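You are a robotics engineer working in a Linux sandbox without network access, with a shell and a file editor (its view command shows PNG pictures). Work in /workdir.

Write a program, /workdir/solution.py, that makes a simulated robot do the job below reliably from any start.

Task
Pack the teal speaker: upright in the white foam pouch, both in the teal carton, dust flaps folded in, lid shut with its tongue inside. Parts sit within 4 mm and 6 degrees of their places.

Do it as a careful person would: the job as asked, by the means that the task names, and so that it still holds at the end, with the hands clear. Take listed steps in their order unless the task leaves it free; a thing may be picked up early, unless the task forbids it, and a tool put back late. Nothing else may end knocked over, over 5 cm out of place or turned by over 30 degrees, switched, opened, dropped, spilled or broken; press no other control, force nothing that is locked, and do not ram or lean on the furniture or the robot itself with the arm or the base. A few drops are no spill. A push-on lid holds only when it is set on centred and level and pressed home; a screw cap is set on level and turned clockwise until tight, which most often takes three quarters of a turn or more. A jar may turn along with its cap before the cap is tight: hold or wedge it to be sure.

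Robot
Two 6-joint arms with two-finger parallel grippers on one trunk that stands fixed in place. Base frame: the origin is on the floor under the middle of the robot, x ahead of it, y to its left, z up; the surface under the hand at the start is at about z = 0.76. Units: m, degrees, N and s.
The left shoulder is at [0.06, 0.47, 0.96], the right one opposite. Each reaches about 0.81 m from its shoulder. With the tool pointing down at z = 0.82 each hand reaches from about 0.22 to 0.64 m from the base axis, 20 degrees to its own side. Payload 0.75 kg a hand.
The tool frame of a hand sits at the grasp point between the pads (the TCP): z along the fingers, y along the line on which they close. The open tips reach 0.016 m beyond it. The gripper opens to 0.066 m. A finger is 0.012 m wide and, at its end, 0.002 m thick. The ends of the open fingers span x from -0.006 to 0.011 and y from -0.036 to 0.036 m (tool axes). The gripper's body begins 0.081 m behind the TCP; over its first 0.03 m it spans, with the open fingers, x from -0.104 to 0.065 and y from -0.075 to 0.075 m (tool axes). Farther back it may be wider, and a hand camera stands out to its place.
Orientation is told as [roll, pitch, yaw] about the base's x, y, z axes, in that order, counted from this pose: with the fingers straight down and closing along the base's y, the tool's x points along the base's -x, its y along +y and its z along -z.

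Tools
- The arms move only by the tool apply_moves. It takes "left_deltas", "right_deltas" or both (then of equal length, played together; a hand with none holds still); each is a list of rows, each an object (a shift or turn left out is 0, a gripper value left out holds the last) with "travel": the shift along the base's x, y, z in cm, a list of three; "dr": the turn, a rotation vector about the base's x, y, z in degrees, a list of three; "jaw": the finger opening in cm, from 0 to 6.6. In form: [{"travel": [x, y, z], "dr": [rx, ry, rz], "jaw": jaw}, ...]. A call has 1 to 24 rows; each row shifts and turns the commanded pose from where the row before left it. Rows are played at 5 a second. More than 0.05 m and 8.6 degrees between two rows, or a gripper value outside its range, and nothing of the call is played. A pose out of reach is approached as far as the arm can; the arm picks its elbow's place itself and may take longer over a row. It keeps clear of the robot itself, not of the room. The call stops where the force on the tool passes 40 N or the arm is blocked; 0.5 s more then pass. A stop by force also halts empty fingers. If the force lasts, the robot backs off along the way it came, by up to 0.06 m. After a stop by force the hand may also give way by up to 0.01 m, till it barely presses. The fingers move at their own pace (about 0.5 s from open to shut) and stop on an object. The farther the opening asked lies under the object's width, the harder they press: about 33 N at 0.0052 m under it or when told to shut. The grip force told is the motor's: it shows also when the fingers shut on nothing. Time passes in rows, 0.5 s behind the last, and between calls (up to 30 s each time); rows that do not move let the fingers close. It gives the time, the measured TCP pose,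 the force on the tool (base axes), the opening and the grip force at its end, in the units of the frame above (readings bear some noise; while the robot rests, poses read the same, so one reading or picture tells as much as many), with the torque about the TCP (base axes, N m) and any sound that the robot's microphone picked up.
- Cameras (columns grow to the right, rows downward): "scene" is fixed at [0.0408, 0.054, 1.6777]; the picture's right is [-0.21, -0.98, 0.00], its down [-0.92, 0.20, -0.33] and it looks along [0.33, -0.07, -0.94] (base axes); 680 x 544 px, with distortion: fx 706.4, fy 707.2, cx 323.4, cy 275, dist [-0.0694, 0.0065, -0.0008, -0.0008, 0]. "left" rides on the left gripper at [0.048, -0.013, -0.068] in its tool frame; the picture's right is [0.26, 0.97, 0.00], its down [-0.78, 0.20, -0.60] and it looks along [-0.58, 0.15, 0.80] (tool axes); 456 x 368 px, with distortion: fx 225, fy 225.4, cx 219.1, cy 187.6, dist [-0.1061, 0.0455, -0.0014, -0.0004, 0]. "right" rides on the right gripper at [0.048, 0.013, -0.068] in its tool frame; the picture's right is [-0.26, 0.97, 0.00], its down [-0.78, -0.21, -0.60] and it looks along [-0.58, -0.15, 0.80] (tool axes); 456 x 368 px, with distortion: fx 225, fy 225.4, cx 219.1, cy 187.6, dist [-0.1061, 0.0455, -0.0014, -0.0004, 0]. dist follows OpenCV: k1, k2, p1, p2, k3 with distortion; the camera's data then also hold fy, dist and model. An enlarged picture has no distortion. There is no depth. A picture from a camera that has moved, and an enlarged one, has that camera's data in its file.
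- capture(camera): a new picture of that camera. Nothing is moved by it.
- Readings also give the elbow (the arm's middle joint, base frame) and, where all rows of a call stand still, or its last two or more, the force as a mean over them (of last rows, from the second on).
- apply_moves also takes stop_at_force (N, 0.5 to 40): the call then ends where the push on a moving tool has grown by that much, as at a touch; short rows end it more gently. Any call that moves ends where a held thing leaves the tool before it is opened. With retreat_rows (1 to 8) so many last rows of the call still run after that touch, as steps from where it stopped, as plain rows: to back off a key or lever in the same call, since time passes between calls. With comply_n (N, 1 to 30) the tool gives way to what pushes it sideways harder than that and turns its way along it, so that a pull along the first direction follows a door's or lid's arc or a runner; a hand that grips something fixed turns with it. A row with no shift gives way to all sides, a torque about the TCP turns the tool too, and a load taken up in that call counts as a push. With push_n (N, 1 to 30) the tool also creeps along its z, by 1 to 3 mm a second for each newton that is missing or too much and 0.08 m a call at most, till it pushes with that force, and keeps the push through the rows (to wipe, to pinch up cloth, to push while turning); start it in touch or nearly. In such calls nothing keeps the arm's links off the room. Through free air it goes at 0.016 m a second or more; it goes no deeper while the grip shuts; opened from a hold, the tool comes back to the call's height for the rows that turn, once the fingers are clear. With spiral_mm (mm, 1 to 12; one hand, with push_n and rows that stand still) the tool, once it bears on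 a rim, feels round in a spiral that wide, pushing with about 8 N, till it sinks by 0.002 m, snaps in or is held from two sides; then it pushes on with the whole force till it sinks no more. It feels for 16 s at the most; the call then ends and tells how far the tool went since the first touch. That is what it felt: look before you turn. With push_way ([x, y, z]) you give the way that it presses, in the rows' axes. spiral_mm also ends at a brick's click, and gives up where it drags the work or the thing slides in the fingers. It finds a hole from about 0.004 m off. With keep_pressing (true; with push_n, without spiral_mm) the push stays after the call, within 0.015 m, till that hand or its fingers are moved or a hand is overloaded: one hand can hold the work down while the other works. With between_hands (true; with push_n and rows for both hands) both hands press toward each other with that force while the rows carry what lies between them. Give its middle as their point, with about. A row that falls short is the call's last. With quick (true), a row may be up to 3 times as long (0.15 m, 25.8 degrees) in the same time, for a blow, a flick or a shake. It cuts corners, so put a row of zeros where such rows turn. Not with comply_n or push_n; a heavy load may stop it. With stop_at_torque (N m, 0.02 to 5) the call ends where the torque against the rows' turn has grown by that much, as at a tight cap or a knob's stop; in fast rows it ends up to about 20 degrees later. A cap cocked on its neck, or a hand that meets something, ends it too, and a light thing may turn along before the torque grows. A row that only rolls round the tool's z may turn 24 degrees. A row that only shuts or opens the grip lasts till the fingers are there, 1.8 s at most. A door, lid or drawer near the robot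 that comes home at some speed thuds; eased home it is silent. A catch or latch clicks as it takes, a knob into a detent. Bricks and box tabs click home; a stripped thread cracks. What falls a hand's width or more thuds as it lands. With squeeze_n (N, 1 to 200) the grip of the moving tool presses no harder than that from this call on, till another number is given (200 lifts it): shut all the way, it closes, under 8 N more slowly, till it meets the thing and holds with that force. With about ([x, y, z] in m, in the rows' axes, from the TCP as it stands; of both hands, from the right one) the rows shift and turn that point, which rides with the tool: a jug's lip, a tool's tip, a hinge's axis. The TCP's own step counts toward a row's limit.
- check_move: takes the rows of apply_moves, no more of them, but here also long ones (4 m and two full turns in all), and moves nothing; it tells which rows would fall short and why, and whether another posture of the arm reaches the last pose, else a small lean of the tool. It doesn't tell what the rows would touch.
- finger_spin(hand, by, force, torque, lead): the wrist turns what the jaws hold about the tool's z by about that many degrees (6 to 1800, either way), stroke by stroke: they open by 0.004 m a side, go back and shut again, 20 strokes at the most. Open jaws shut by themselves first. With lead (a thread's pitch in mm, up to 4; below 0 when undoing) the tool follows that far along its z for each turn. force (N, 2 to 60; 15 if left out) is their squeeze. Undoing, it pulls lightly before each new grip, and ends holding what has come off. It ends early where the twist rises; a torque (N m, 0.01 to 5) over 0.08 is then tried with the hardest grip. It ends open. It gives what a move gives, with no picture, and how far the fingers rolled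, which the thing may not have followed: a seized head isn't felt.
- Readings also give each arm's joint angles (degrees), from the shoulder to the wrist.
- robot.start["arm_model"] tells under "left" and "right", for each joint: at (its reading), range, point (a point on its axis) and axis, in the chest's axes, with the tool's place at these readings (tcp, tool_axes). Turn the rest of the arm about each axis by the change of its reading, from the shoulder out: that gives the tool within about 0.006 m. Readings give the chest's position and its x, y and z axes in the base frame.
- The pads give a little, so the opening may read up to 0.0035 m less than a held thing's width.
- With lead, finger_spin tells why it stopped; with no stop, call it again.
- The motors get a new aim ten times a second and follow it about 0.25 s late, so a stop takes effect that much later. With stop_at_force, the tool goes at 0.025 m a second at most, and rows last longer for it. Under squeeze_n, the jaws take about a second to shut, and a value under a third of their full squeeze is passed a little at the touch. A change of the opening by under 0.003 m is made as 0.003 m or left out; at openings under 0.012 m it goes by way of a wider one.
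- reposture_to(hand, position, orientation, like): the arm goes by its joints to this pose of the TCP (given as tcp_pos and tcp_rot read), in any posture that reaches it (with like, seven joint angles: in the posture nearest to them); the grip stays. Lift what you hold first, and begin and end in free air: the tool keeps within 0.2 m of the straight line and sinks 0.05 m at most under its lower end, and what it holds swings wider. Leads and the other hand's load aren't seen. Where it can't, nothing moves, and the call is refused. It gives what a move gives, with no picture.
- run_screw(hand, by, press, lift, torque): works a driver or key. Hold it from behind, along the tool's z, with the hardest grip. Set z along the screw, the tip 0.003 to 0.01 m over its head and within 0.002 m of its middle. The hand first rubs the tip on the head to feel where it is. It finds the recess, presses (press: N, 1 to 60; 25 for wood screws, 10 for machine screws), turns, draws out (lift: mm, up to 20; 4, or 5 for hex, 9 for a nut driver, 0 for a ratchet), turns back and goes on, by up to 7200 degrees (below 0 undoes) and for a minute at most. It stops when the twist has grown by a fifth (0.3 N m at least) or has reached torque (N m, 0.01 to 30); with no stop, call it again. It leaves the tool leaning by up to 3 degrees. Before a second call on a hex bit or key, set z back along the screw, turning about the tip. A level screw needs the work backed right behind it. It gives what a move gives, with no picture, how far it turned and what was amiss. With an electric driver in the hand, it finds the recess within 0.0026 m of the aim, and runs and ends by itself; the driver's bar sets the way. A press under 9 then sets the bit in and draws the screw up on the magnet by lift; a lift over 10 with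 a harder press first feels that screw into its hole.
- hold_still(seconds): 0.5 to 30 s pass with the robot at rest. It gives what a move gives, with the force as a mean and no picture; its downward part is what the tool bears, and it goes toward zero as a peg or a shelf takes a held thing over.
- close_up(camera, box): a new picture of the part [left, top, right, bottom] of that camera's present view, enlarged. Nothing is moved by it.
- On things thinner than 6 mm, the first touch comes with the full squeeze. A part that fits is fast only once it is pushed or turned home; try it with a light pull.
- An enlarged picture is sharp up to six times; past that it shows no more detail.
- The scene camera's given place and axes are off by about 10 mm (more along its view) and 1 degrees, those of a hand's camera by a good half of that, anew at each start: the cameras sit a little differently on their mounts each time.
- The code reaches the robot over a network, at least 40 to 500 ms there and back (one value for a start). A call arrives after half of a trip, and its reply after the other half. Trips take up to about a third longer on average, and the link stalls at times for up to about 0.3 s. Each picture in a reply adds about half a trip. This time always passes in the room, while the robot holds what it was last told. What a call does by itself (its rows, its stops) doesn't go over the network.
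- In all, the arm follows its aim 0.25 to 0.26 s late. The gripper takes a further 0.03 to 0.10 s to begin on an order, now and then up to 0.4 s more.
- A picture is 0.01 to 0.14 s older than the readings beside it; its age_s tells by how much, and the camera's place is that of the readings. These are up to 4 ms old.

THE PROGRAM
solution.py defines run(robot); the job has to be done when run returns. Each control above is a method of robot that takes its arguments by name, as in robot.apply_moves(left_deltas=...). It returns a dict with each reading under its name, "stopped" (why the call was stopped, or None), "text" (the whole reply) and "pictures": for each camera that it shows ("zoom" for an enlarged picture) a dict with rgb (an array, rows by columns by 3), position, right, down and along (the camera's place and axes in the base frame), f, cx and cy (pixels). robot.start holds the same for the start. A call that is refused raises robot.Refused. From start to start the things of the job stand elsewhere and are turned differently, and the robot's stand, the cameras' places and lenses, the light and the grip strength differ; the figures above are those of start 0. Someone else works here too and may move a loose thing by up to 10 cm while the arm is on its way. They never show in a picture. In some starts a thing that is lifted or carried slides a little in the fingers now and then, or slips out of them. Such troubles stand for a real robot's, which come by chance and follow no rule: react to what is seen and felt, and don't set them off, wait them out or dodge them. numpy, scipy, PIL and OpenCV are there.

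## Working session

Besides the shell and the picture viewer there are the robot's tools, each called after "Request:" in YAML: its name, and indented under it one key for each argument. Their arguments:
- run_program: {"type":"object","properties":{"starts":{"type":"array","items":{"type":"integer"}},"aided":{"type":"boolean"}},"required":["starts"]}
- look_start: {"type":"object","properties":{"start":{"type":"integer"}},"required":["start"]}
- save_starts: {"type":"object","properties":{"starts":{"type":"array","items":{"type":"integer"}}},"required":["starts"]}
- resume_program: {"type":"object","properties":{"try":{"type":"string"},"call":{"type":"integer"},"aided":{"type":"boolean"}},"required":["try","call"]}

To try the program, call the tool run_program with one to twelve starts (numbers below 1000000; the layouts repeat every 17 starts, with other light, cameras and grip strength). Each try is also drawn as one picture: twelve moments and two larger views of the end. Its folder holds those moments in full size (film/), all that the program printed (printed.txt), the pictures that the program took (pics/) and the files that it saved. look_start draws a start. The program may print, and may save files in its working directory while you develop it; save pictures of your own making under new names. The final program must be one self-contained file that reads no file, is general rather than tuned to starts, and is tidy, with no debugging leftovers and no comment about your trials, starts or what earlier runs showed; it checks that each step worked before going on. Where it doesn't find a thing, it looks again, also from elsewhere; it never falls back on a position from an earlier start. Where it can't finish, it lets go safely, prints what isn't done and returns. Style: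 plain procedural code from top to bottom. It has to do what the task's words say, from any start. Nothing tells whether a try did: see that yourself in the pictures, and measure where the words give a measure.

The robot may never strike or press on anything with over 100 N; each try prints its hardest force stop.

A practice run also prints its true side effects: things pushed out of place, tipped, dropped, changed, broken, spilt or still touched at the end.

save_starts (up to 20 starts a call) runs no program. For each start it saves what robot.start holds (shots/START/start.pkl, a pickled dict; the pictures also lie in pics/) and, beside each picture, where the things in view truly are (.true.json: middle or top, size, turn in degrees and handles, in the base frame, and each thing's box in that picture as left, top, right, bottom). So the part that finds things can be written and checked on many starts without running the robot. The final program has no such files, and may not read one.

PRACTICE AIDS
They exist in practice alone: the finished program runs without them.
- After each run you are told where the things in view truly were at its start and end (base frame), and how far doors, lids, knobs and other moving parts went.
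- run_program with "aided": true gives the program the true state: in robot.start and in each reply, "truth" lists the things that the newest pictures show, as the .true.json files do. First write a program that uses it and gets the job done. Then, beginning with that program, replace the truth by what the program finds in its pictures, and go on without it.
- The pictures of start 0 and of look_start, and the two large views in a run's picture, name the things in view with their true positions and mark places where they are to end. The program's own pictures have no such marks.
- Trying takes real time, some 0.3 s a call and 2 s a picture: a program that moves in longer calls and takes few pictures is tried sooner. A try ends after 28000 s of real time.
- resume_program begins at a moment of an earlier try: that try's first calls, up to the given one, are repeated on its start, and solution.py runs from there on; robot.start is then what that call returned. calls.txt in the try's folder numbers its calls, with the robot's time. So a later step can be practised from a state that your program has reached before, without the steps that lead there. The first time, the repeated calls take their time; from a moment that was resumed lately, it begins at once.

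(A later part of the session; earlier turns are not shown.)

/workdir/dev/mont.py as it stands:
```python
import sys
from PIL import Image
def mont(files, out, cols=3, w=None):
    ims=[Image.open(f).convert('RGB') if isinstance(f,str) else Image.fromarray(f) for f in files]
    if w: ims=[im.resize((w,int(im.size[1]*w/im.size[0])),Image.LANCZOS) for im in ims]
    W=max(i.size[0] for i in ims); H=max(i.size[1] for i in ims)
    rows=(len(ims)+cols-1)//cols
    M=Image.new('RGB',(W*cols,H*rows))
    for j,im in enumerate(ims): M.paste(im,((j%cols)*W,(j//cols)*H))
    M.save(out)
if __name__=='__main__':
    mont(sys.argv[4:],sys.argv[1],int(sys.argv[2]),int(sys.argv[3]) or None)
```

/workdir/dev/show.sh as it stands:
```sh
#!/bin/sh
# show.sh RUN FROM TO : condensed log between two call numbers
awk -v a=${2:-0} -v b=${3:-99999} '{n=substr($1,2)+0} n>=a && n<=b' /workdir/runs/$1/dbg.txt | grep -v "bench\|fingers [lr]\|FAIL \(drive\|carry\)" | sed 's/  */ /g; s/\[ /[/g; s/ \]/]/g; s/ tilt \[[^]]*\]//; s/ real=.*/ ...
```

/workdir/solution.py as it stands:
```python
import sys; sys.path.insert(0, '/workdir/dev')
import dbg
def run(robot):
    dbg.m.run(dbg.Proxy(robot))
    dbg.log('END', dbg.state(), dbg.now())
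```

```bash
cd /workdir/runs/032_start1 && python3 ../../dev/mont.py /tmp/a.png 4 430 fit_0{48,50,52,65,66,88}.jpg fit_1{02,03,04,05,06,07}.jpg; cd ..; grep "fingers [lr]" 032_start*/dbg.txt | cut -c5-120
```

```text
start0/dbg.txt:[6] fingers r q1.00 [-2.   -0.13  4.3   0.11  0.    0.08]
start0/dbg.txt:[8] fingers r q0.96 [-2.   -0.18  4.23  0.07 -0.    0.16]
start0/dbg.txt:[11] fingers r q0.96 [-2.04 -0.04  4.07  0.02 -0.    0.14]
start0/dbg.txt:[44] fingers l q0.70 [ 4.98 -0.3  -0.34 -0.02  0.03  0.05]
start0/dbg.txt:[46] fingers l q0.87 [ 3.1   2.26 -8.5  -0.03  0.05 -0.15]
start0/dbg.txt:[49] fingers l q0.96 [ 3.11  2.4  -8.88 -0.07  0.03 -0.05]
start1/dbg.txt:[6] fingers r q1.00 [-0.27 -4.71 -1.62  0.06 -0.06  0.16]
start1/dbg.txt:[8] fingers r q0.93 [-0.38 -4.52 -1.96  0.05 -0.01  0.15]
start1/dbg.txt:[11] fingers r q0.86 [-2.26 -6.24  5.89  0.01  0.01 -0.07]
start1/dbg.txt:[46] fingers l q0.83 [-5.    6.66  0.85  0.03  0.04 -0.05]
start1/dbg.txt:[48] fingers l q0.74 [-2.61  4.88  8.25  0.02  0.02  0.06]
start1/dbg.txt:[51] fingers l q0.93 [-5.    6.45  1.68  0.04  0.05 -0.1 ]
start2/dbg.txt:[6] fingers r q0.88 [-0.04 -8.25 -5.39 -0.03 -0.01  0.05]
start2/dbg.txt:[8] fingers r q0.97 [-0.12 -8.35 -4.99 -0.03  0.01  0.09]
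start2/dbg.txt:[11] fingers r q0.88 [-0.26 -8.5  -5.04 -0.07 -0.01 -0.05]
start2/dbg.txt:[20] fingers l q0.70 [  1.   -18.1   17.64   0.01   0.01   0.03]
start2/dbg.txt:[22] fingers l q0.87 [ 1.07  1.19  3.64  0.01 -0.01  0.16]
start2/dbg.txt:[25] fingers l q0.91 [-1.07  3.24 -4.57  0.05  0.02 -0.07]
start4/dbg.txt:[6] fingers r q0.98 [ 4.69  1.81 -5.33  0.02 -0.07  0.36]
start4/dbg.txt:[8] fingers r q1.00 [ 4.55  1.96 -5.62  0.01 -0.04  0.26]
start4/dbg.txt:[11] fingers r q0.93 [ 2.38  0.17  0.76 -0.08  0.04 -0.13]
start4/dbg.txt:[75] fingers l q0.79 [ 6.95 -3.3  -0.71  0.   -0.   -0.14]
start4/dbg.txt:[77] fingers l q0.95 [ 6.83 -3.75 -0.16  0.05  0.02 -0.32]
start4/dbg.txt:[84] fingers l q0.84 [ 6.93 -3.32 -0.63  0.03  0.   -0.16]
start4/dbg.txt:[86] fingers l q0.95 [ 6.81 -3.78 -0.25  0.03  0.03 -0.32]
start4/dbg.txt:[93] fingers l q0.82 [ 6.96 -3.24 -0.76  0.02 -0.01 -0.11]
start4/dbg.txt:[95] fingers l q1.00 [ 6.85 -3.76 -0.31  0.01  0.01 -0.32]
start4/dbg.txt:[102] fingers l q0.81 [ 6.95 -3.31 -0.69  0.03 -0.   -0.13]
start4/dbg.txt:[104] fingers l q1.00 [ 6.83 -3.75 -0.22  0.04  0.02 -0.34]
start4/dbg.txt:[111] fingers l q0.86 [ 6.93 -3.28 -0.72  0.03 -0.   -0.15]
start4/dbg.txt:[113] fingers l q1.00 [ 6.82 -3.75 -0.27  0.03  0.02 -0.32]
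start4/dbg.txt:[120] fingers l q0.77 [ 6.94 -3.29 -0.71  0.03  0.   -0.14]
start4/dbg.txt:[122] fingers l q0.98 [ 6.82 -3.77 -0.27  0.03  0.03 -0.31]
start5/dbg.txt:[6] fingers r q0.98 [  1.27   0.86 -12.09   0.01  -0.05   0.03]
start5/dbg.txt:[8] fingers r q0.93 [ 2.2  -5.03  7.2   0.06 -0.07  0.2 ]
start5/dbg.txt:[11] fingers r q0.91 [  1.21   0.95 -12.25   0.03   0.01   0.12]
start5/dbg.txt:[63] fingers l q0.77 [ 1.65  2.66 -5.54 -0.06 -0.    0.15]
start5/dbg.txt:[65] fingers l q0.88 [ 1.7   2.73 -5.41 -0.08 -0.02  0.12]
start5/dbg.txt:[68] fingers l q0.95 [ 1.58  2.53 -5.06 -0.06 -0.    0.11]
start6/dbg.txt:[6] fingers r q1.00 [ 1.2   4.74 -7.21 -0.01 -0.04 -0.  ]
start6/dbg.txt:[8] fingers r q0.85 [ 1.1   4.99 -7.92  0.01 -0.01  0.08]
start6/dbg.txt:[11] fingers r q0.94 [ 1.24  4.69 -7.29 -0.02  0.02  0.11]
start6/dbg.txt:[48] fingers l q0.84 [-1.04  1.25  7.59  0.05  0.01  0.04]
start6/dbg.txt:[50] fingers l q0.93 [-0.98  1.08  7.86  0.08  0.02  0.06]
start6/dbg.txt:[53] fingers l q0.91 [-1.07  1.17  7.7   0.08 -0.01  0.05]
```

View /tmp/a.png

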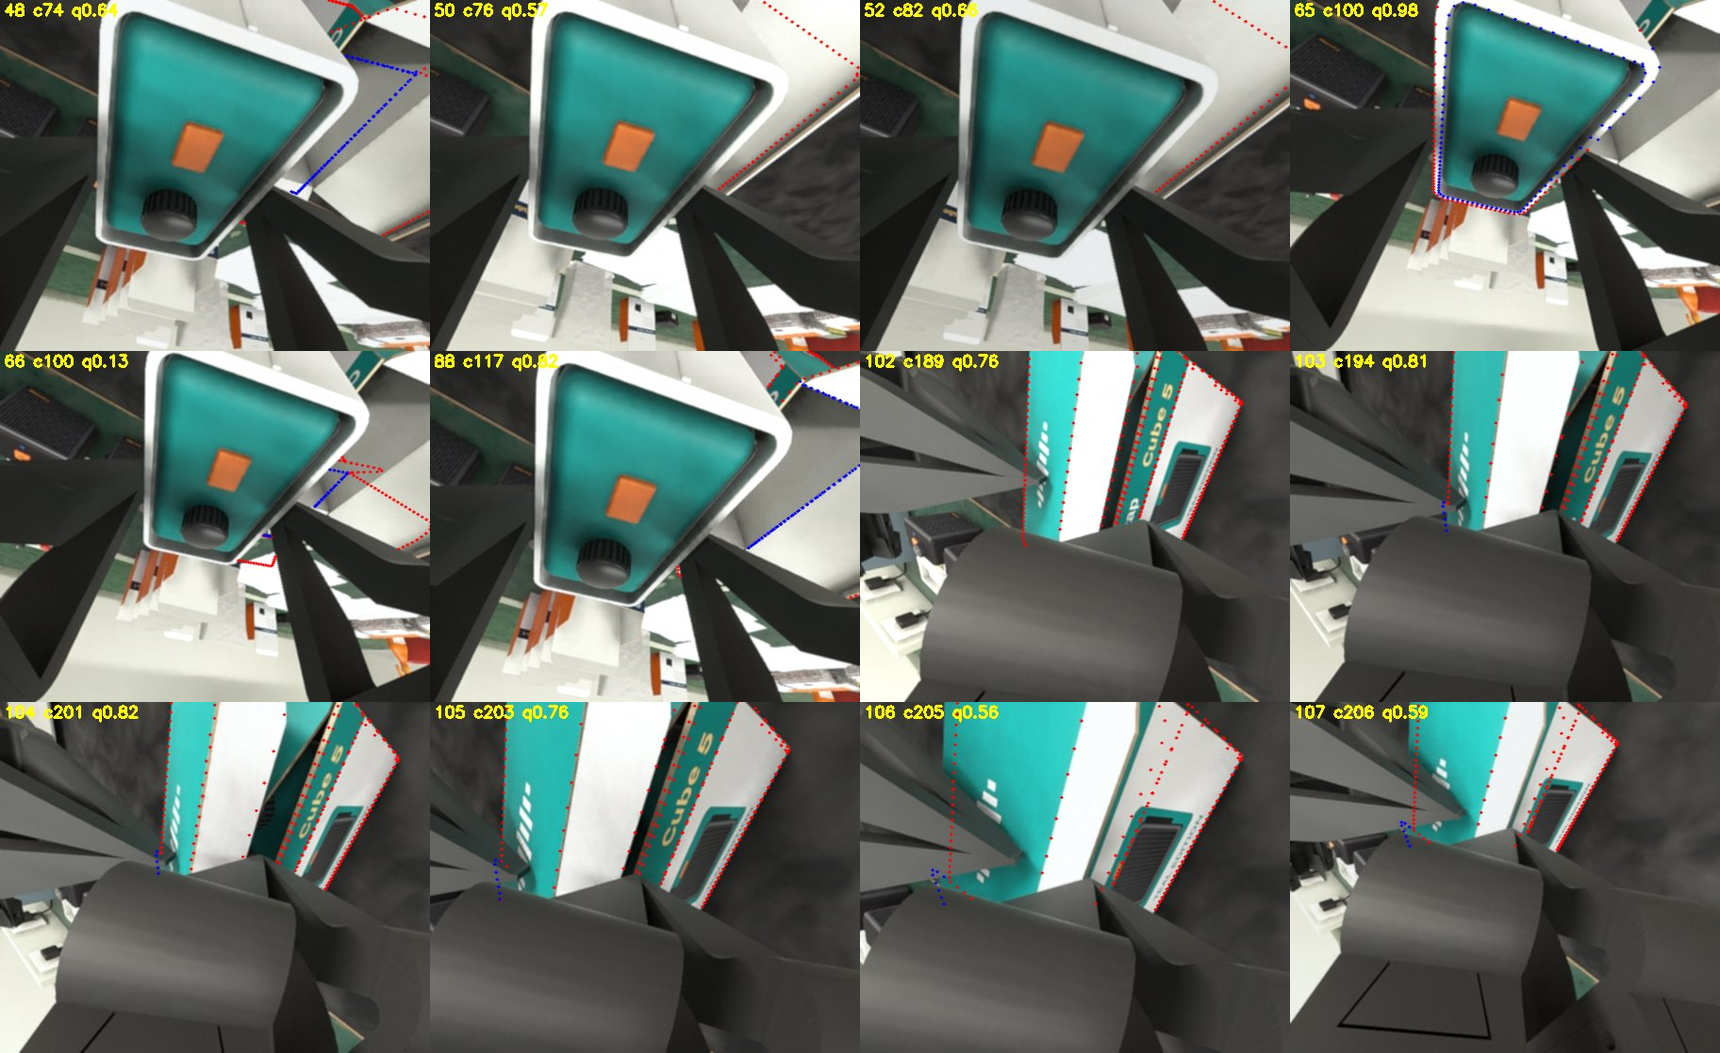

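```bash
cd /workdir && echo START2; dev/show.sh 032_start2 15 48 | grep -v "settle\|CK"; echo START4; dev/show.sh 032_start4 17 73 | grep -v "settle"; echo START6;  dev/show.sh 032_start6 18 47 | grep -v "settle\|CK"
```

```text
START2
[16] look r pouch fit 26 q1.00 change [0.1 0.7 0.3 0.4] vs truth [-11.9 6.2 -0.1]
[18] look r pouch fit 27 q0.99 change [-0.3 0.3 0.2 -0.1] vs truth [-12.2 6.3 0.1]
[18] == move speaker left pitch 20 [215. 56. 0.] t=40.1
[23] look l carton fit 30 q0.81 change [7.3 -14.1 -0.9 2.5] vs truth [1.5 6. -0.9] folds [133.6 75.1 116.5 14.] f+ 132.0 f- 132.0 lid 140.1 tongue 100.0
[26] look l carton fit 32 q0.88 change [1.5 -0.4 0.7 -0.3] vs truth [2.7 6.8 -0.2] folds [131.8 134.5 137.3 28.] f+ 132.0 f- 132.0 lid 140.1 tongue 100.0
[28] look l carton fit 33 q0.84 change [1.7 0.1 0.3 -0.3] vs truth [3.8 8.2 0.1] folds [132.4 129.3 156.6 6.6] f+ 132.0 f- 132.0 lid 140.1 tongue 100.0
[30] look l carton fit 34 q0.72 change [1.9 -0.8 0.3 -0.] vs truth [5.7 9.1 0.4] folds [130.8 132.2 139.3 6.6] f+ 132.0 f- 132.0 lid 140.1 tongue 100.0
[32] look l carton fit 35 q0.83 change [-1.6 0.1 -0.3 0.4] vs truth [4.5 8. 0.] folds [133.7 131.7 131.7 6.6] f+ 132.0 f- 132.0 lid 140.1 tongue 100.0
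[34] look l speaker fit 36 q0.97 change [-3.2 14.9 0. 2.] vs truth [4.6 10.3 0.]
[36] look l speaker fit 37 q0.99 change [1.2 0.1 0.5 -0.1] vs truth [4.5 9.1 0.6]
[38] lower True [-0.6 -0.7 -2.2]
[39] jaw 0 {'squeeze_n': 25} 0.0516 23.8
[44] FAIL measure_hold the speaker has moved in the fingers fit 39 0.18
START4
[18] look r pouch fit 29 q1.00 change [0.7 0.4 0.1 0.1] vs truth [5.6 8.2 0.3]
[18] CK stock car [448, 146, 819] 41.0 t0 f+ 132.0 f- 132.0 lid 140.1 pou [443, -40, 805] 119.0 t0 spe [398, -178, 808] 163.0 t0 tongue 100.0 t=45.8
[18] == move speaker right pitch 20 pouch t=45.8
[20] look r speaker fit 30 q0.97 change [-2. 0.3 -0.3 0.] vs truth [7.8 7.5 -0.3]
[23] FAIL look the speaker is not where it was seen before fit 32 0.12
[23] FAIL pick the speaker is not where it was seen before fit 32 0.12
[27] CK stock car [448, 146, 819] 41.0 t0 f+ 132.0 f- 132.0 lid 140.1 pou [443, -40, 805] 119.0 t0 spe [380, -276, 808] 161.0 t0 tongue 100.0 t=60.5
[27] == move speaker right pitch 20 pouch t=60.5
[29] look r speaker fit 53 q0.98 change [-3.2 -0.3 0.1 -0.1] vs truth [9.6 7.5 0.1]
[31] look r speaker fit 54 q0.93 change [-0.3 0.6 0. -0.1] vs truth [9.8 6.9 0.1]
[33] lower True [0.2 0.2 0.1]
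[34] jaw 0 {'squeeze_n': 25} 0.0515 23.2
[35] CK pick car [448, 146, 819] 41.0 t0 f+ 132.0 f- 132.0 lid 140.1 pou [443, -40, 805] 119.0 t0 spe [378, -276, 827] 162.0 t0 tongue 100.0 t=84.1
[37] hold fit 55 q0.94 gap 0.0515 change [-0.3 -0.2 -0.1 0.4 -0.5 0.2] tips [1.1 -1. 67.3]
[37] look r pouch fit 56 q1.00 change [-1.4 -0.2 -0. -0.1] vs truth [6.5 7. -0.]
[39] hold fit 57 q0.98 gap 0.0515 change [0. 0.1 -0.1 0.2 0.1 -0.] tips [1.1 -1.1 67.4]
[39] look r pouch fit 58 q0.00 NONE
[42] lower True [-0. -0.5 -1.3]
[43] lower True [-2.7 -1.3 -3.2]
[44] hold fit 59 q0.86 gap 0.0515 change [-0. 0. -0.2 0.1 0.2 0.] tips [1.1 -1.2 67.5]
[44] look r pouch fit 60 q1.00 change [0.7 -0.9 0. -0.2] vs truth [6.9 8.1 0.]
[46] jaw 0 {'squeeze_n': 3} 0.052 3.9
[47] jaw 0.057 {} 0.057 0.0
[50] look r pouch fit 61 q1.00 change [0.8 -0.1 0.1 -0.1] vs truth [6.6 7.8 0.1]
[50] SEAT speaker q0.84 [-0.3 -0.2 3.7 0. 0. 0.8] car [448, 146, 819] 41.0 t0 pou [443, -39, 805] 118.0 t0 spe [444, -39, 812] 119.0 t0
[50] CK carry car [448, 146, 819] 41.0 t0 f+ 132.0 f- 132.0 lid 140.1 pou [443, -39, 805] 118.0 t0 spe [444, -39, 812] 119.0 t0 tongue 100.0 t=109.1
[50] == move pouch right pitch 10 [299. 3. 90.] t=109.1
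[53] look r pouch fit 63 q1.00 change [0.4 -0.6 0.4 -0.] vs truth [6.9 8.5 0.5]
[55] look r pouch fit 64 q1.00 change [-0.5 0.6 -0.7 -0.1] vs truth [6.7 7.8 -0.2]
[59] lower True [-0.4 -1.1 1.4]
[60] jaw 0 {'squeeze_n': 25} 0.0565 22.8
[61] CK pick car [448, 146, 819] 41.0 t0 f+ 132.0 f- 132.0 lid 140.1 pou [440, -42, 818] 119.0 t1 spe [440, -41, 825] 119.0 t1 tongue 100.0 t=130.9
[63] hold fit 65 q0.98 gap 0.0565 change [-0.4 0.5 -0.1 -0.1 0. 0.2] tips [-0.2 0.1 78.7]
[65] jaw 0 {'squeeze_n': 3} 0.0573 5.3
[66] jaw 0.066 {} 0.066 0.0
[67] ! apply_moves None heard: thud, thud, thud
[70] FAIL look the pouch is not where it was seen before fit 67 0.51
START6
[18] look r pouch fit 29 q0.99 change [-0.2 -0.1 0.1 0.] vs truth [0.1 -2.6 -0.1]
[18] == move speaker right pitch 0 pouch t=45.7
[20] look r speaker fit 30 q0.92 change [-0.7 3.1 -0.4 -1.4] vs truth [0.9 -1.5 -0.4]
[22] look r speaker fit 31 q0.98 change [0.2 0.2 -0.3 -0.] vs truth [1.1 -1.5 -0.8]
[24] lower True [-0.4 -0.4 0.2]
[25] jaw 0 {'squeeze_n': 25} 0.0519 22.0
[29] hold fit 32 q0.92 gap 0.0519 change [-0.3 -1.7 -0.6 1.6 -0.1 0.1] tips [0. -0.6 67.7]
[29] look r pouch fit 33 q0.96 change [-0.9 -0.5 -0. 0.1] vs truth [-0.2 -3.6 -0.1]
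[31] hold fit 34 q0.98 gap 0.0519 change [-0.1 -0. 0.1 -0.1 0. 0.] tips [0.1 -0.6 67.6]
[31] look r pouch fit 35 q0.70 change [1.1 0.4 -0. -0.2] vs truth [0.3 -2.5 -0.1]
[33] lower True [-0.2 -0.2 1.2]
[34] lower True [-0.1 0.5 0.2]
[35] hold fit 36 q0.98 gap 0.0519 change [-0. 0.1 0.1 -0.2 -0. -0.1] tips [0.1 -0.6 67.5]
[35] look r pouch fit 37 q0.97 change [0.2 -0.1 -0.1 -0.1] vs truth [-0.5 -2.4 -0.3]
[39] jaw 0 {'squeeze_n': 3} 0.0519 3.4
[40] jaw 0.057 {} 0.0569 0.0
[43] look r pouch fit 38 q1.00 change [-1.6 -1.3 0.1 0.4] vs truth [0.2 -2.4 -0.2]
[43] FAIL check_seat the speaker is not seen in the pouch fit 39 0.47
[47] == move carton left pitch 0 [350. 11. -60.] t=91.0
```

```bash
cd /workdir/runs && python3 ../dev/mont.py /tmp/a.png 4 430 032_start2/fit_0{37,38,39}.jpg 032_start6/fit_039.jpg 032_start0/fit_038.jpg 032_start1/fit_036.jpg 032_start4/fit_062.jpg 032_start4/fit_065.jpg; python3 ../dev/mont.py /tmp/b.png 2 680 $(ls 032_start4/pics/*scene.png | head -2| tail -1) $(ls 032_start2/pics/*scene.png | head -2 | tail -1);  cd ..; dev/show.sh 032_start5 18 330 | grep -v "settle\|jaw\|lower\|follow" | grep "SEAT\|==\|FAIL\|CK\|!\|watch\|push\|hold" | cut -c1-170 | head -90
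```

```text
[18] CK stock car [398, 143, 819] 32.0 t0 f+ 132.0 f- 132.0 lid 140.1 pou [481, -149, 805] -92.0 t0 spe [348, -42, 808] 95.0 t0 tongue 100.0 t=51.5
[18] == move speaker right pitch 10 pouch t=51.5
[28] CK pick car [398, 143, 819] 32.0 t0 f+ 132.0 f- 132.0 lid 140.1 pou [481, -149, 805] -92.0 t0 spe [347, -45, 824] 95.0 t1 tongue 100.0 t=71.2
[31] hold fit 32 q0.84 gap 0.0518 change [-0.2 -0.4 -0.6 0.1 0.4 0.3] tips [-0. -0.5 68.9]
[33] hold fit 34 q0.83 gap 0.0518 change [-0. 0.1 0.1 -0.4 -0.2 -0.3] tips [-0. -0.5 68.8]
[38] hold fit 36 q0.88 gap 0.0518 change [-0. -0. -0.1 0.1 0.1 0.1] tips [0. -0.5 68.9]
[45] SEAT speaker q0.74 [0.6 -0.3 3.6 -0. 0. -179.7] car [398, 143, 819] 32.0 t0 pou [479, -149, 805] -92.0 t0 spe [480, -148, 812] -92.0 t0
[45] CK carry car [398, 143, 819] 32.0 t0 f+ 132.0 f- 132.0 lid 140.1 pou [479, -149, 805] -92.0 t0 spe [480, -148, 812] -92.0 t0 tongue 100.0 t=103.2
[45] == move pouch right pitch 0 [342. -62. 120.] t=103.2
[53] CK pick car [398, 143, 819] 32.0 t0 f+ 132.0 f- 132.0 lid 140.1 pou [476, -151, 822] -92.0 t1 spe [476, -150, 829] -92.0 t1 tongue 100.0 t=115.9
[55] hold fit 42 q0.98 gap 0.0566 change [-0.5 1.1 -0.2 0. 0.2 0.1] tips [0.2 -0. 77.3]
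[61] CK carry car [398, 143, 819] 32.0 t0 f+ 132.0 f- 132.0 lid 140.1 pou [344, -61, 805] -60.0 t0 spe [344, -61, 812] -60.0 t0 tongue 100.0 t=129.0
[61] == move pouch left pitch 10 carton t=129.0
[87] CK pick car [398, 143, 819] 32.0 t0 f+ 132.0 f- 132.0 lid 140.1 pou [342, -60, 817] -60.0 t1 spe [342, -60, 824] -60.0 t1 tongue 100.0 t=179.4
[88] ! apply_moves stopped in row 6 (left hand): the held thing left the tool
[94] CK stock car [398, 143, 819] 32.0 t0 f+ 132.0 f- 132.0 lid 140.1 pou [338, -61, 805] -61.0 t0 spe [337, -61, 812] -61.0 t0 tongue 100.0 t=191.9
[94] == move pouch left pitch 10 carton t=191.9
[103] CK pick car [398, 143, 819] 32.0 t0 f+ 132.0 f- 132.0 lid 140.1 pou [336, -60, 818] -61.0 t1 spe [336, -59, 825] -61.0 t1 tongue 100.0 t=224.5
[105] hold fit 72 q0.91 gap 0.0566 change [0.2 -0.1 0.1 -0.2 -0.1 -0.4] tips [1.6 -0.1 76.]
[107] hold fit 74 q0.89 gap 0.0566 change [-0. 0.1 -0. 0. -0. 0.1] tips [1.6 -0.2 76.]
[113] hold fit 76 q1.00 gap 0.0566 change [-0. -0. -0.1 -0.1 -0. -0.] tips [1.6 -0.1 76.1]
[120] SEAT pouch q1.00 [-0.9 -0.9 4.1 0. -0. -179.9] car [398, 143, 819] 32.0 t0 pou [397, 142, 809] 32.0 t0 spe [397, 141, 816] 32.0 t0
[120] CK carry car [398, 143, 819] 32.0 t0 f+ 132.0 f- 132.0 lid 140.2 pou [397, 142, 809] 32.0 t0 spe [397, 141, 816] 32.0 t0 tongue 100.0 t=254.2
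[128] CK pick car [396, 147, 835] 32.0 t2 f+ 132.0 f- 132.0 lid 140.4 pou [395, 146, 825] 32.0 t2 spe [395, 145, 832] 32.0 t2 tongue 100.0 t=268.2
[130] hold fit 81 q0.92 gap 0.0006 change [-0. 0. 0. 0. 0. -0.] tips [0.5 35. 102.3]
[135] CK carry car [369, 105, 819] 0.0 t0 f+ 132.0 f- 132.0 lid 140.5 pou [368, 104, 809] 0.0 t0 spe [368, 104, 816] 0.0 t0 tongue 100.0 t=279.7
[138] CK stand_carton car [369, 105, 819] 0.0 t0 f+ 132.0 f- 132.0 lid 140.5 pou [368, 104, 809] 0.0 t0 spe [368, 104, 816] 0.0 t0 tongue 100.0 t=287.4
[142] CK fold_flap car [369, 105, 819] 0.0 t0 f+ 4.8 f- 132.1 lid 140.6 pou [368, 104, 809] 0.0 t0 spe [368, 104, 816] 0.0 t0 tongue 100.0 t=301.8
[147] ! apply_moves None heard: thud
[147] CK fold_flap car [369, 105, 819] 0.0 t0 f+ 44.9 f- -0.0 lid 140.7 pou [368, 104, 809] 0.0 t0 spe [368, 104, 816] 0.0 t0 tongue 100.0 t=315.5
[152] ! apply_moves None heard: thud
[156] CK raise_lid car [374, 108, 819] 4.0 t0 f+ 51.5 f- 41.4 lid 104.7 pou [369, 108, 809] 4.0 t0 spe [366, 110, 816] 4.0 t0 tongue 54.8 t=340.4
[164] CK get_behind_lid car [374, 108, 819] 4.0 t0 f+ 51.5 f- 41.4 lid 104.7 pou [369, 108, 809] 4.0 t0 spe [366, 110, 816] 4.0 t0 tongue 54.8 t=360.1
[169] push 46.0 tips [2. -3.9 154.3] F [-6.9, -8.5, 0.2]
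[171] push 26.0 tips [1. 5.8 141.] F [-5.6, -7.5, 2.6]
[173] watch lid 24.9 tips [-18.4 62.1 141.8]
[174] push 26.0 tips [1.1 7.4 142.] F [4.3, 4.8, -4.2]
[178] watch lid 26.3 tips [-1. 32.8 120.2]
[184] watch lid 29.2 tips [-1.1 31. 122.2]
[185] push 1.8 tips [3.6 15.4 131.6] F [-2.8, -3.6, 4.1]
[187] FAIL look the carton is not where it was seen before fit 91 0.61
[187] FAIL watch_lid the carton is not where it was seen before fit 91 0.61
[187] FAIL tuck_tongue the carton is not where it was seen before fit 91 0.61
[187] FAIL shut_lid the carton is not where it was seen before fit 91 0.61
[194] ! apply_moves None heard: thud
[209] FAIL take_stock the carton is not in sight fit 131 0.2
[224] FAIL take_stock the carton is not in sight fit 171 0.2
[233] CK stock car [386, 111, 819] -4.0 t0 f+ 5.4 f- 5.4 lid 31.2 pou [382, 109, 809] -4.0 t0 spe [378, 108, 816] -4.0 t0 tongue 18.0 t=570.9
[235] CK stand_carton car [386, 111, 819] -4.0 t0 f+ 5.4 f- 5.4 lid 31.2 pou [382, 109, 809] -4.0 t0 spe [378, 108, 816] -4.0 t0 tongue 18.0 t=574.2
[240] CK get_behind_lid car [386, 111, 819] -4.0 t0 f+ 5.4 f- 5.4 lid 31.2 pou [382, 109, 809] -4.0 t0 spe [378, 108, 816] -4.0 t0 tongue 18.0 t=589.9
[241] push 26.0 tips [2. 6.8 142.4] F [-4.8, -7.8, 3.1]
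[243] watch lid 25.9 tips [-4.5 69.6 134.2]
[244] push 26.0 tips [1.5 7.4 141.9] F [7.1, 8.7, -4.5]
[248] watch lid 27.2 tips [0.2 34.9 120.]
[255] watch lid 29.4 tips [0. 31.5 122.9]
[256] push 1.6 tips [5.5 14.9 140.7] F [-6.6, -11.8, 10.9]
[257] watch lid 21.5 tips [0.1 37.4 121.7]
[258] push -12.0 tips [5.6 16.2 137.9] F [-4.4, -8.6, 16.4]
[259] watch lid 18.0 tips [0.3 39.8 119.7]
[260] push -12.0 tips [5.7 16.4 137.7] F [-2.6, -7.3, 16.1]
[261] watch lid 17.5 tips [0.4 40. 119.1]
[262] ! apply_moves None heard: thud, thud, thud
[262] CK tuck_tongue car [389, 113, 819] -5.0 t0 f+ 4.6 f- 0.6 lid -0.0 pou [384, 111, 809] -5.0 t0 spe [380, 110, 816] -5.0 t0 tongue 0.4 t=623.4
[263] push -14.0 tips [3. 16.2 123.6] F [-0.4, -1.7, 8.2]
[264] push 26.0 tips [1.6 7.2 142.] F [5.9, 8.4, -3.8]
[266] watch lid 28.0 tips [1.6 50.7 142.6]
[267] push 26.0 tips [1.7 5.5 141.] F [5.6, 5.6, -4.7]
[272] watch lid 28.4 tips [1. 33.8 120.5]
[279] watch lid 29.6 tips [0.8 31.4 123.]
[280] push 1.4 tips [6. 14.6 141.5] F [-6.7, -14.3, 11.6]
[281] watch lid 24.8 tips [0.7 34.2 121.6]
[282] push -12.0 tips [6.7 16.5 139.] F [-3.4, -6.9, 15.6]
[283] watch lid 21.5 tips [0.8 36.9 119.9]
[284] push -12.0 tips [6.8 16.1 137.6] F [-3.6, -9.1, 14.9]
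[285] watch lid 18.3 tips [0.9 38.7 118.8]
[286] ! apply_moves None heard: thud, thud, thud
[286] CK tuck_tongue car [393, 116, 819] -6.0 t0 f+ 4.8 f- 0.6 lid -0.0 pou [388, 115, 809] -6.0 t0 spe [384, 114, 816] -6.0 t0 tongue 0.3 t=659.9
[287] push -14.0 tips [2.4 17.4 123.6] F [1.2, 2.2, 7.1]
[288] push 26.0 tips [1.4 8.2 141.9] F [6.4, 8.8, -4.6]
[290] watch lid 29.9 tips [0.6 53.5 143.5]
[291] push 21.1 tips [1.9 8.8 139.4] F [-5.5, -5.9, 2.7]
[295] watch lid 25.3 tips [-1.6 34.8 117.7]
[302] watch lid 30.8 tips [-1.6 29.7 122.2]
[303] ! apply_moves None heard: thud
[303] push -4.7 tips [6.2 17.9 141.6] F [-6.2, -9.5, 12.2]
[304] watch lid 29.4 tips [-2.2 24. 122.2]
[305] push -12.0 tips [6.6 18.9 141.1] F [-1.0, -6.2, 16.4]
[306] watch lid 28.7 tips [-2.4 24.2 121.8]
[307] push -12.0 tips [6.6 19.1 140.6] F [-1.6, -5.0, 14.3]
[308] watch lid 28.3 tips [-2.4 24.6 121.4]
```

View /tmp/a.png

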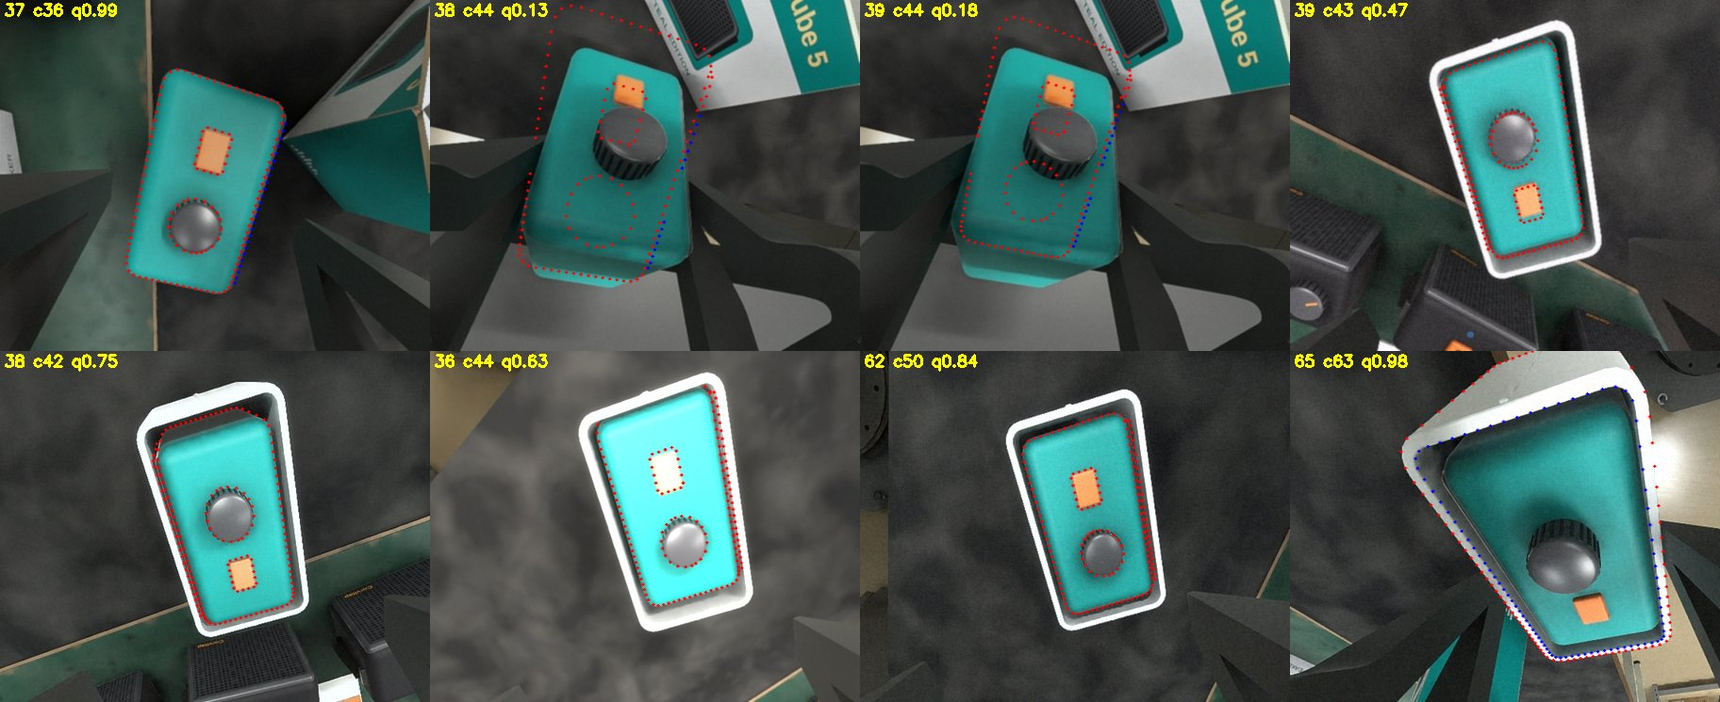

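View /tmp/b.png

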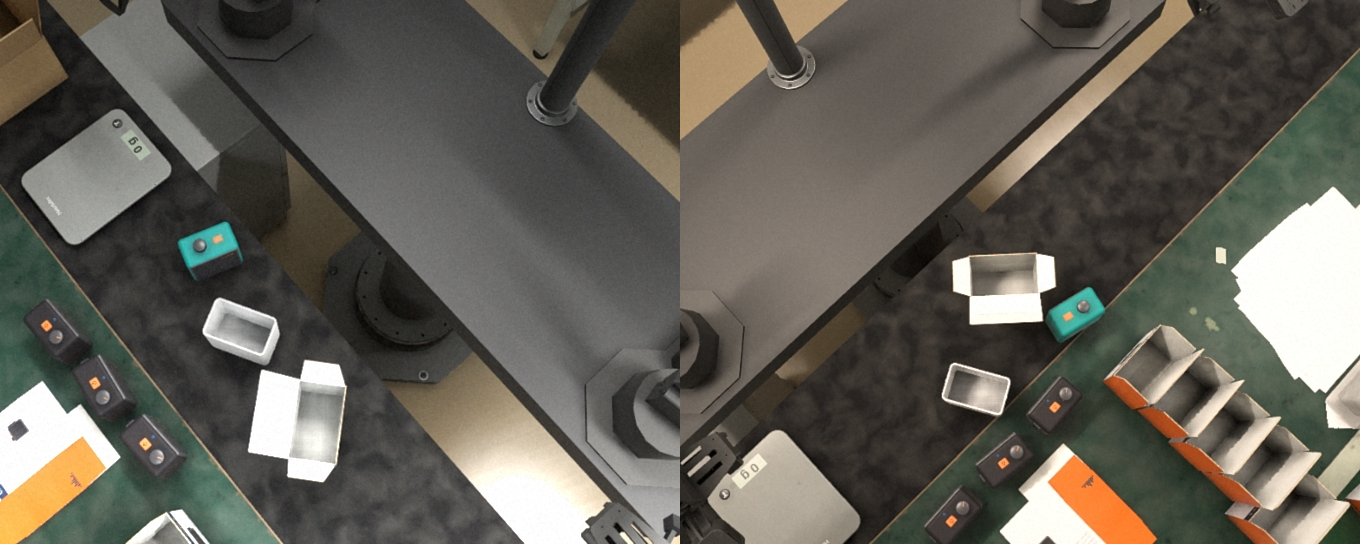

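```bash
cd /workdir
cut -c1-900 runs/030_start5/dbg.txt | tail -8; sed -n 20,40p solution.py 2>/dev/null; dev/show.sh 032_start5 139 158 | cut -c1-170; sed -n '40,44p' runs/032_start2/calls.txt | cut -c1-200; ls runs/032_start2/film | head -20
```

```text
[280] down 26.9/100.1[30.9,132.9] 26.7/100.1[30.9,132.6] 25.1/102.5[30.6,130.7] 23.8/104.2[30.4,129.1] 19.9/108.6[29.8,124.7] 18.1/110.0[29.6,122.7] 17.5/110.0[29.7,122.1] 16.9/110.0[29.7,121.4] 15.8/110.0[29.8,120.2] 8.2/110.0[29.5,111.9]
[282] away t=478.3 None F [5.4, -4.9, -2.7] car [362. 106. 819.] 1.0 t 0 [4.4, 1.7, 7.9, 93.5]
[285]   ! apply_moves None heard: thud, thud
[286] shut 3.7/91.1[34.0,106.3] -0.0/87.8[34.1,102.0]
[296] release -0.0/87.8[34.1,102.0] -0.0/87.8[34.1,102.0] 0.0/87.8[34.1,102.0] 0.0/87.8[34.1,102.0] 0.0/87.8[34.1,102.0]
[298] end t=493.7 None F [6.3, 8.3, -3.1] car [362. 106. 819.] 1.0 t 0 [4.4, 0.6, 0.0, 87.8]
[300] later t=515.2 None F [6.3, 8.3, -3.1] car [362. 106. 819.] 1.0 t 0 [4.4, 0.6, 0.0, 87.8]
[300] checkpoint 300 car [362, 106, 819] 1.0 t0 f+ 4.4 f- 0.6 lid 0.0 pou [359, 106, 809] -1.0 t0 spe [358, 106, 816] -2.0 t0 tongue 87.8 t=515.2 real=383
[141] settle [0.2 -0.9 3.5] [-2. 1. 0.8] elbow 63
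[142] follow miss [-0.5 -0.5 4.6] elbow 79
[142] CK fold_flap car [369, 105, 819] 0.0 t0 f+ 4.8 f- 132.1 lid 140.6 pou [368, 104, 809] 0.0 t0 spe [368, 104, 816] 0.0 t0 tongue 100.0 t=301.8
[146] settle [-0.5 0.3 2.1] [-0.2 0.2 0.1] [0.7 -0.3 0.3] elbow 93
[147] ! apply_moves None heard: thud
[147] follow miss [-0.6 0.7 2.1] elbow 83
[147] CK fold_flap car [369, 105, 819] 0.0 t0 f+ 44.9 f- -0.0 lid 140.7 pou [368, 104, 809] 0.0 t0 spe [368, 104, 816] 0.0 t0 tongue 100.0 t=315.5
[149] look l carton fit 84 q0.96 change [3.3 0.1 0.3 1.] vs truth [-9.1 -2.7 -0.5] folds [53.6 46. 144.3 101.4] f+ 51.8 f- 40.9 lid 141.2 tongue 100.1
[151] settle [-1.2 1.9 -0.8] elbow 48
[152] ! apply_moves None heard: thud
[152] jaw 0 {'squeeze_n': 10} 0.0006 18.3
[154] follow miss [2.5 2.6 4.9] elbow 103
[155] jaw 0.05 {} 0.0496 0.1
[156] CK raise_lid car [374, 108, 819] 4.0 t0 f+ 51.5 f- 41.4 lid 104.7 pou [369, 108, 809] 4.0 t0 spe [366, 110, 816] 4.0 t0 tongue 54.8 t=340.4
[158] look l carton fit 85 q0.98 change [1.3 3.5 0.4 3.5] vs truth [-9.9 -2.1 -0.] folds [53.1 46.9 105.5 56.2] f+ 51.5 f- 41.4 lid 104.7 tongue 54.8
40 83.4 s apply_moves
41 88.9 s apply_moves
42 94.2 s apply_moves
43 96.6 s apply_moves
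44 96.6 s close_up
00_0s.png
01_20s.png
02_46s.png
03_82s.png
04_103s.png
05_126s.png
06_159s.png
07_193s.png
08_227s.png
09_275s.png
10_310s.png
11_334s.png
```

```bash
cd /workdir/runs && python3 ../dev/mont.py /tmp/a.png 4 440 032_start2/fit_0{28,29,31}.jpg 032_start5/fit_0{21,22}.jpg 032_start1/fit_{097,098,099}.jpg; ls 032_start2/pics | head -30 | tr '\n' ' '
```

```text
000_left.json 000_left.png 000_right.json 000_right.png 000_scene.json 000_scene.png 006_scene.json 006_scene.png 007_zoom.json 007_zoom.png 010_zoom.json 010_zoom.png 011_zoom.json 011_zoom.png 014_zoom.json 014_zoom.png 015_zoom.json 015_zoom.png 017_zoom.json 017_zoom.png 020_zoom.json 020_zoom.png 022_zoom.json 022_zoom.png 025_zoom.json 025_zoom.png 027_zoom.json 027_zoom.png 028_zoom.json 028_zoom.png 
```

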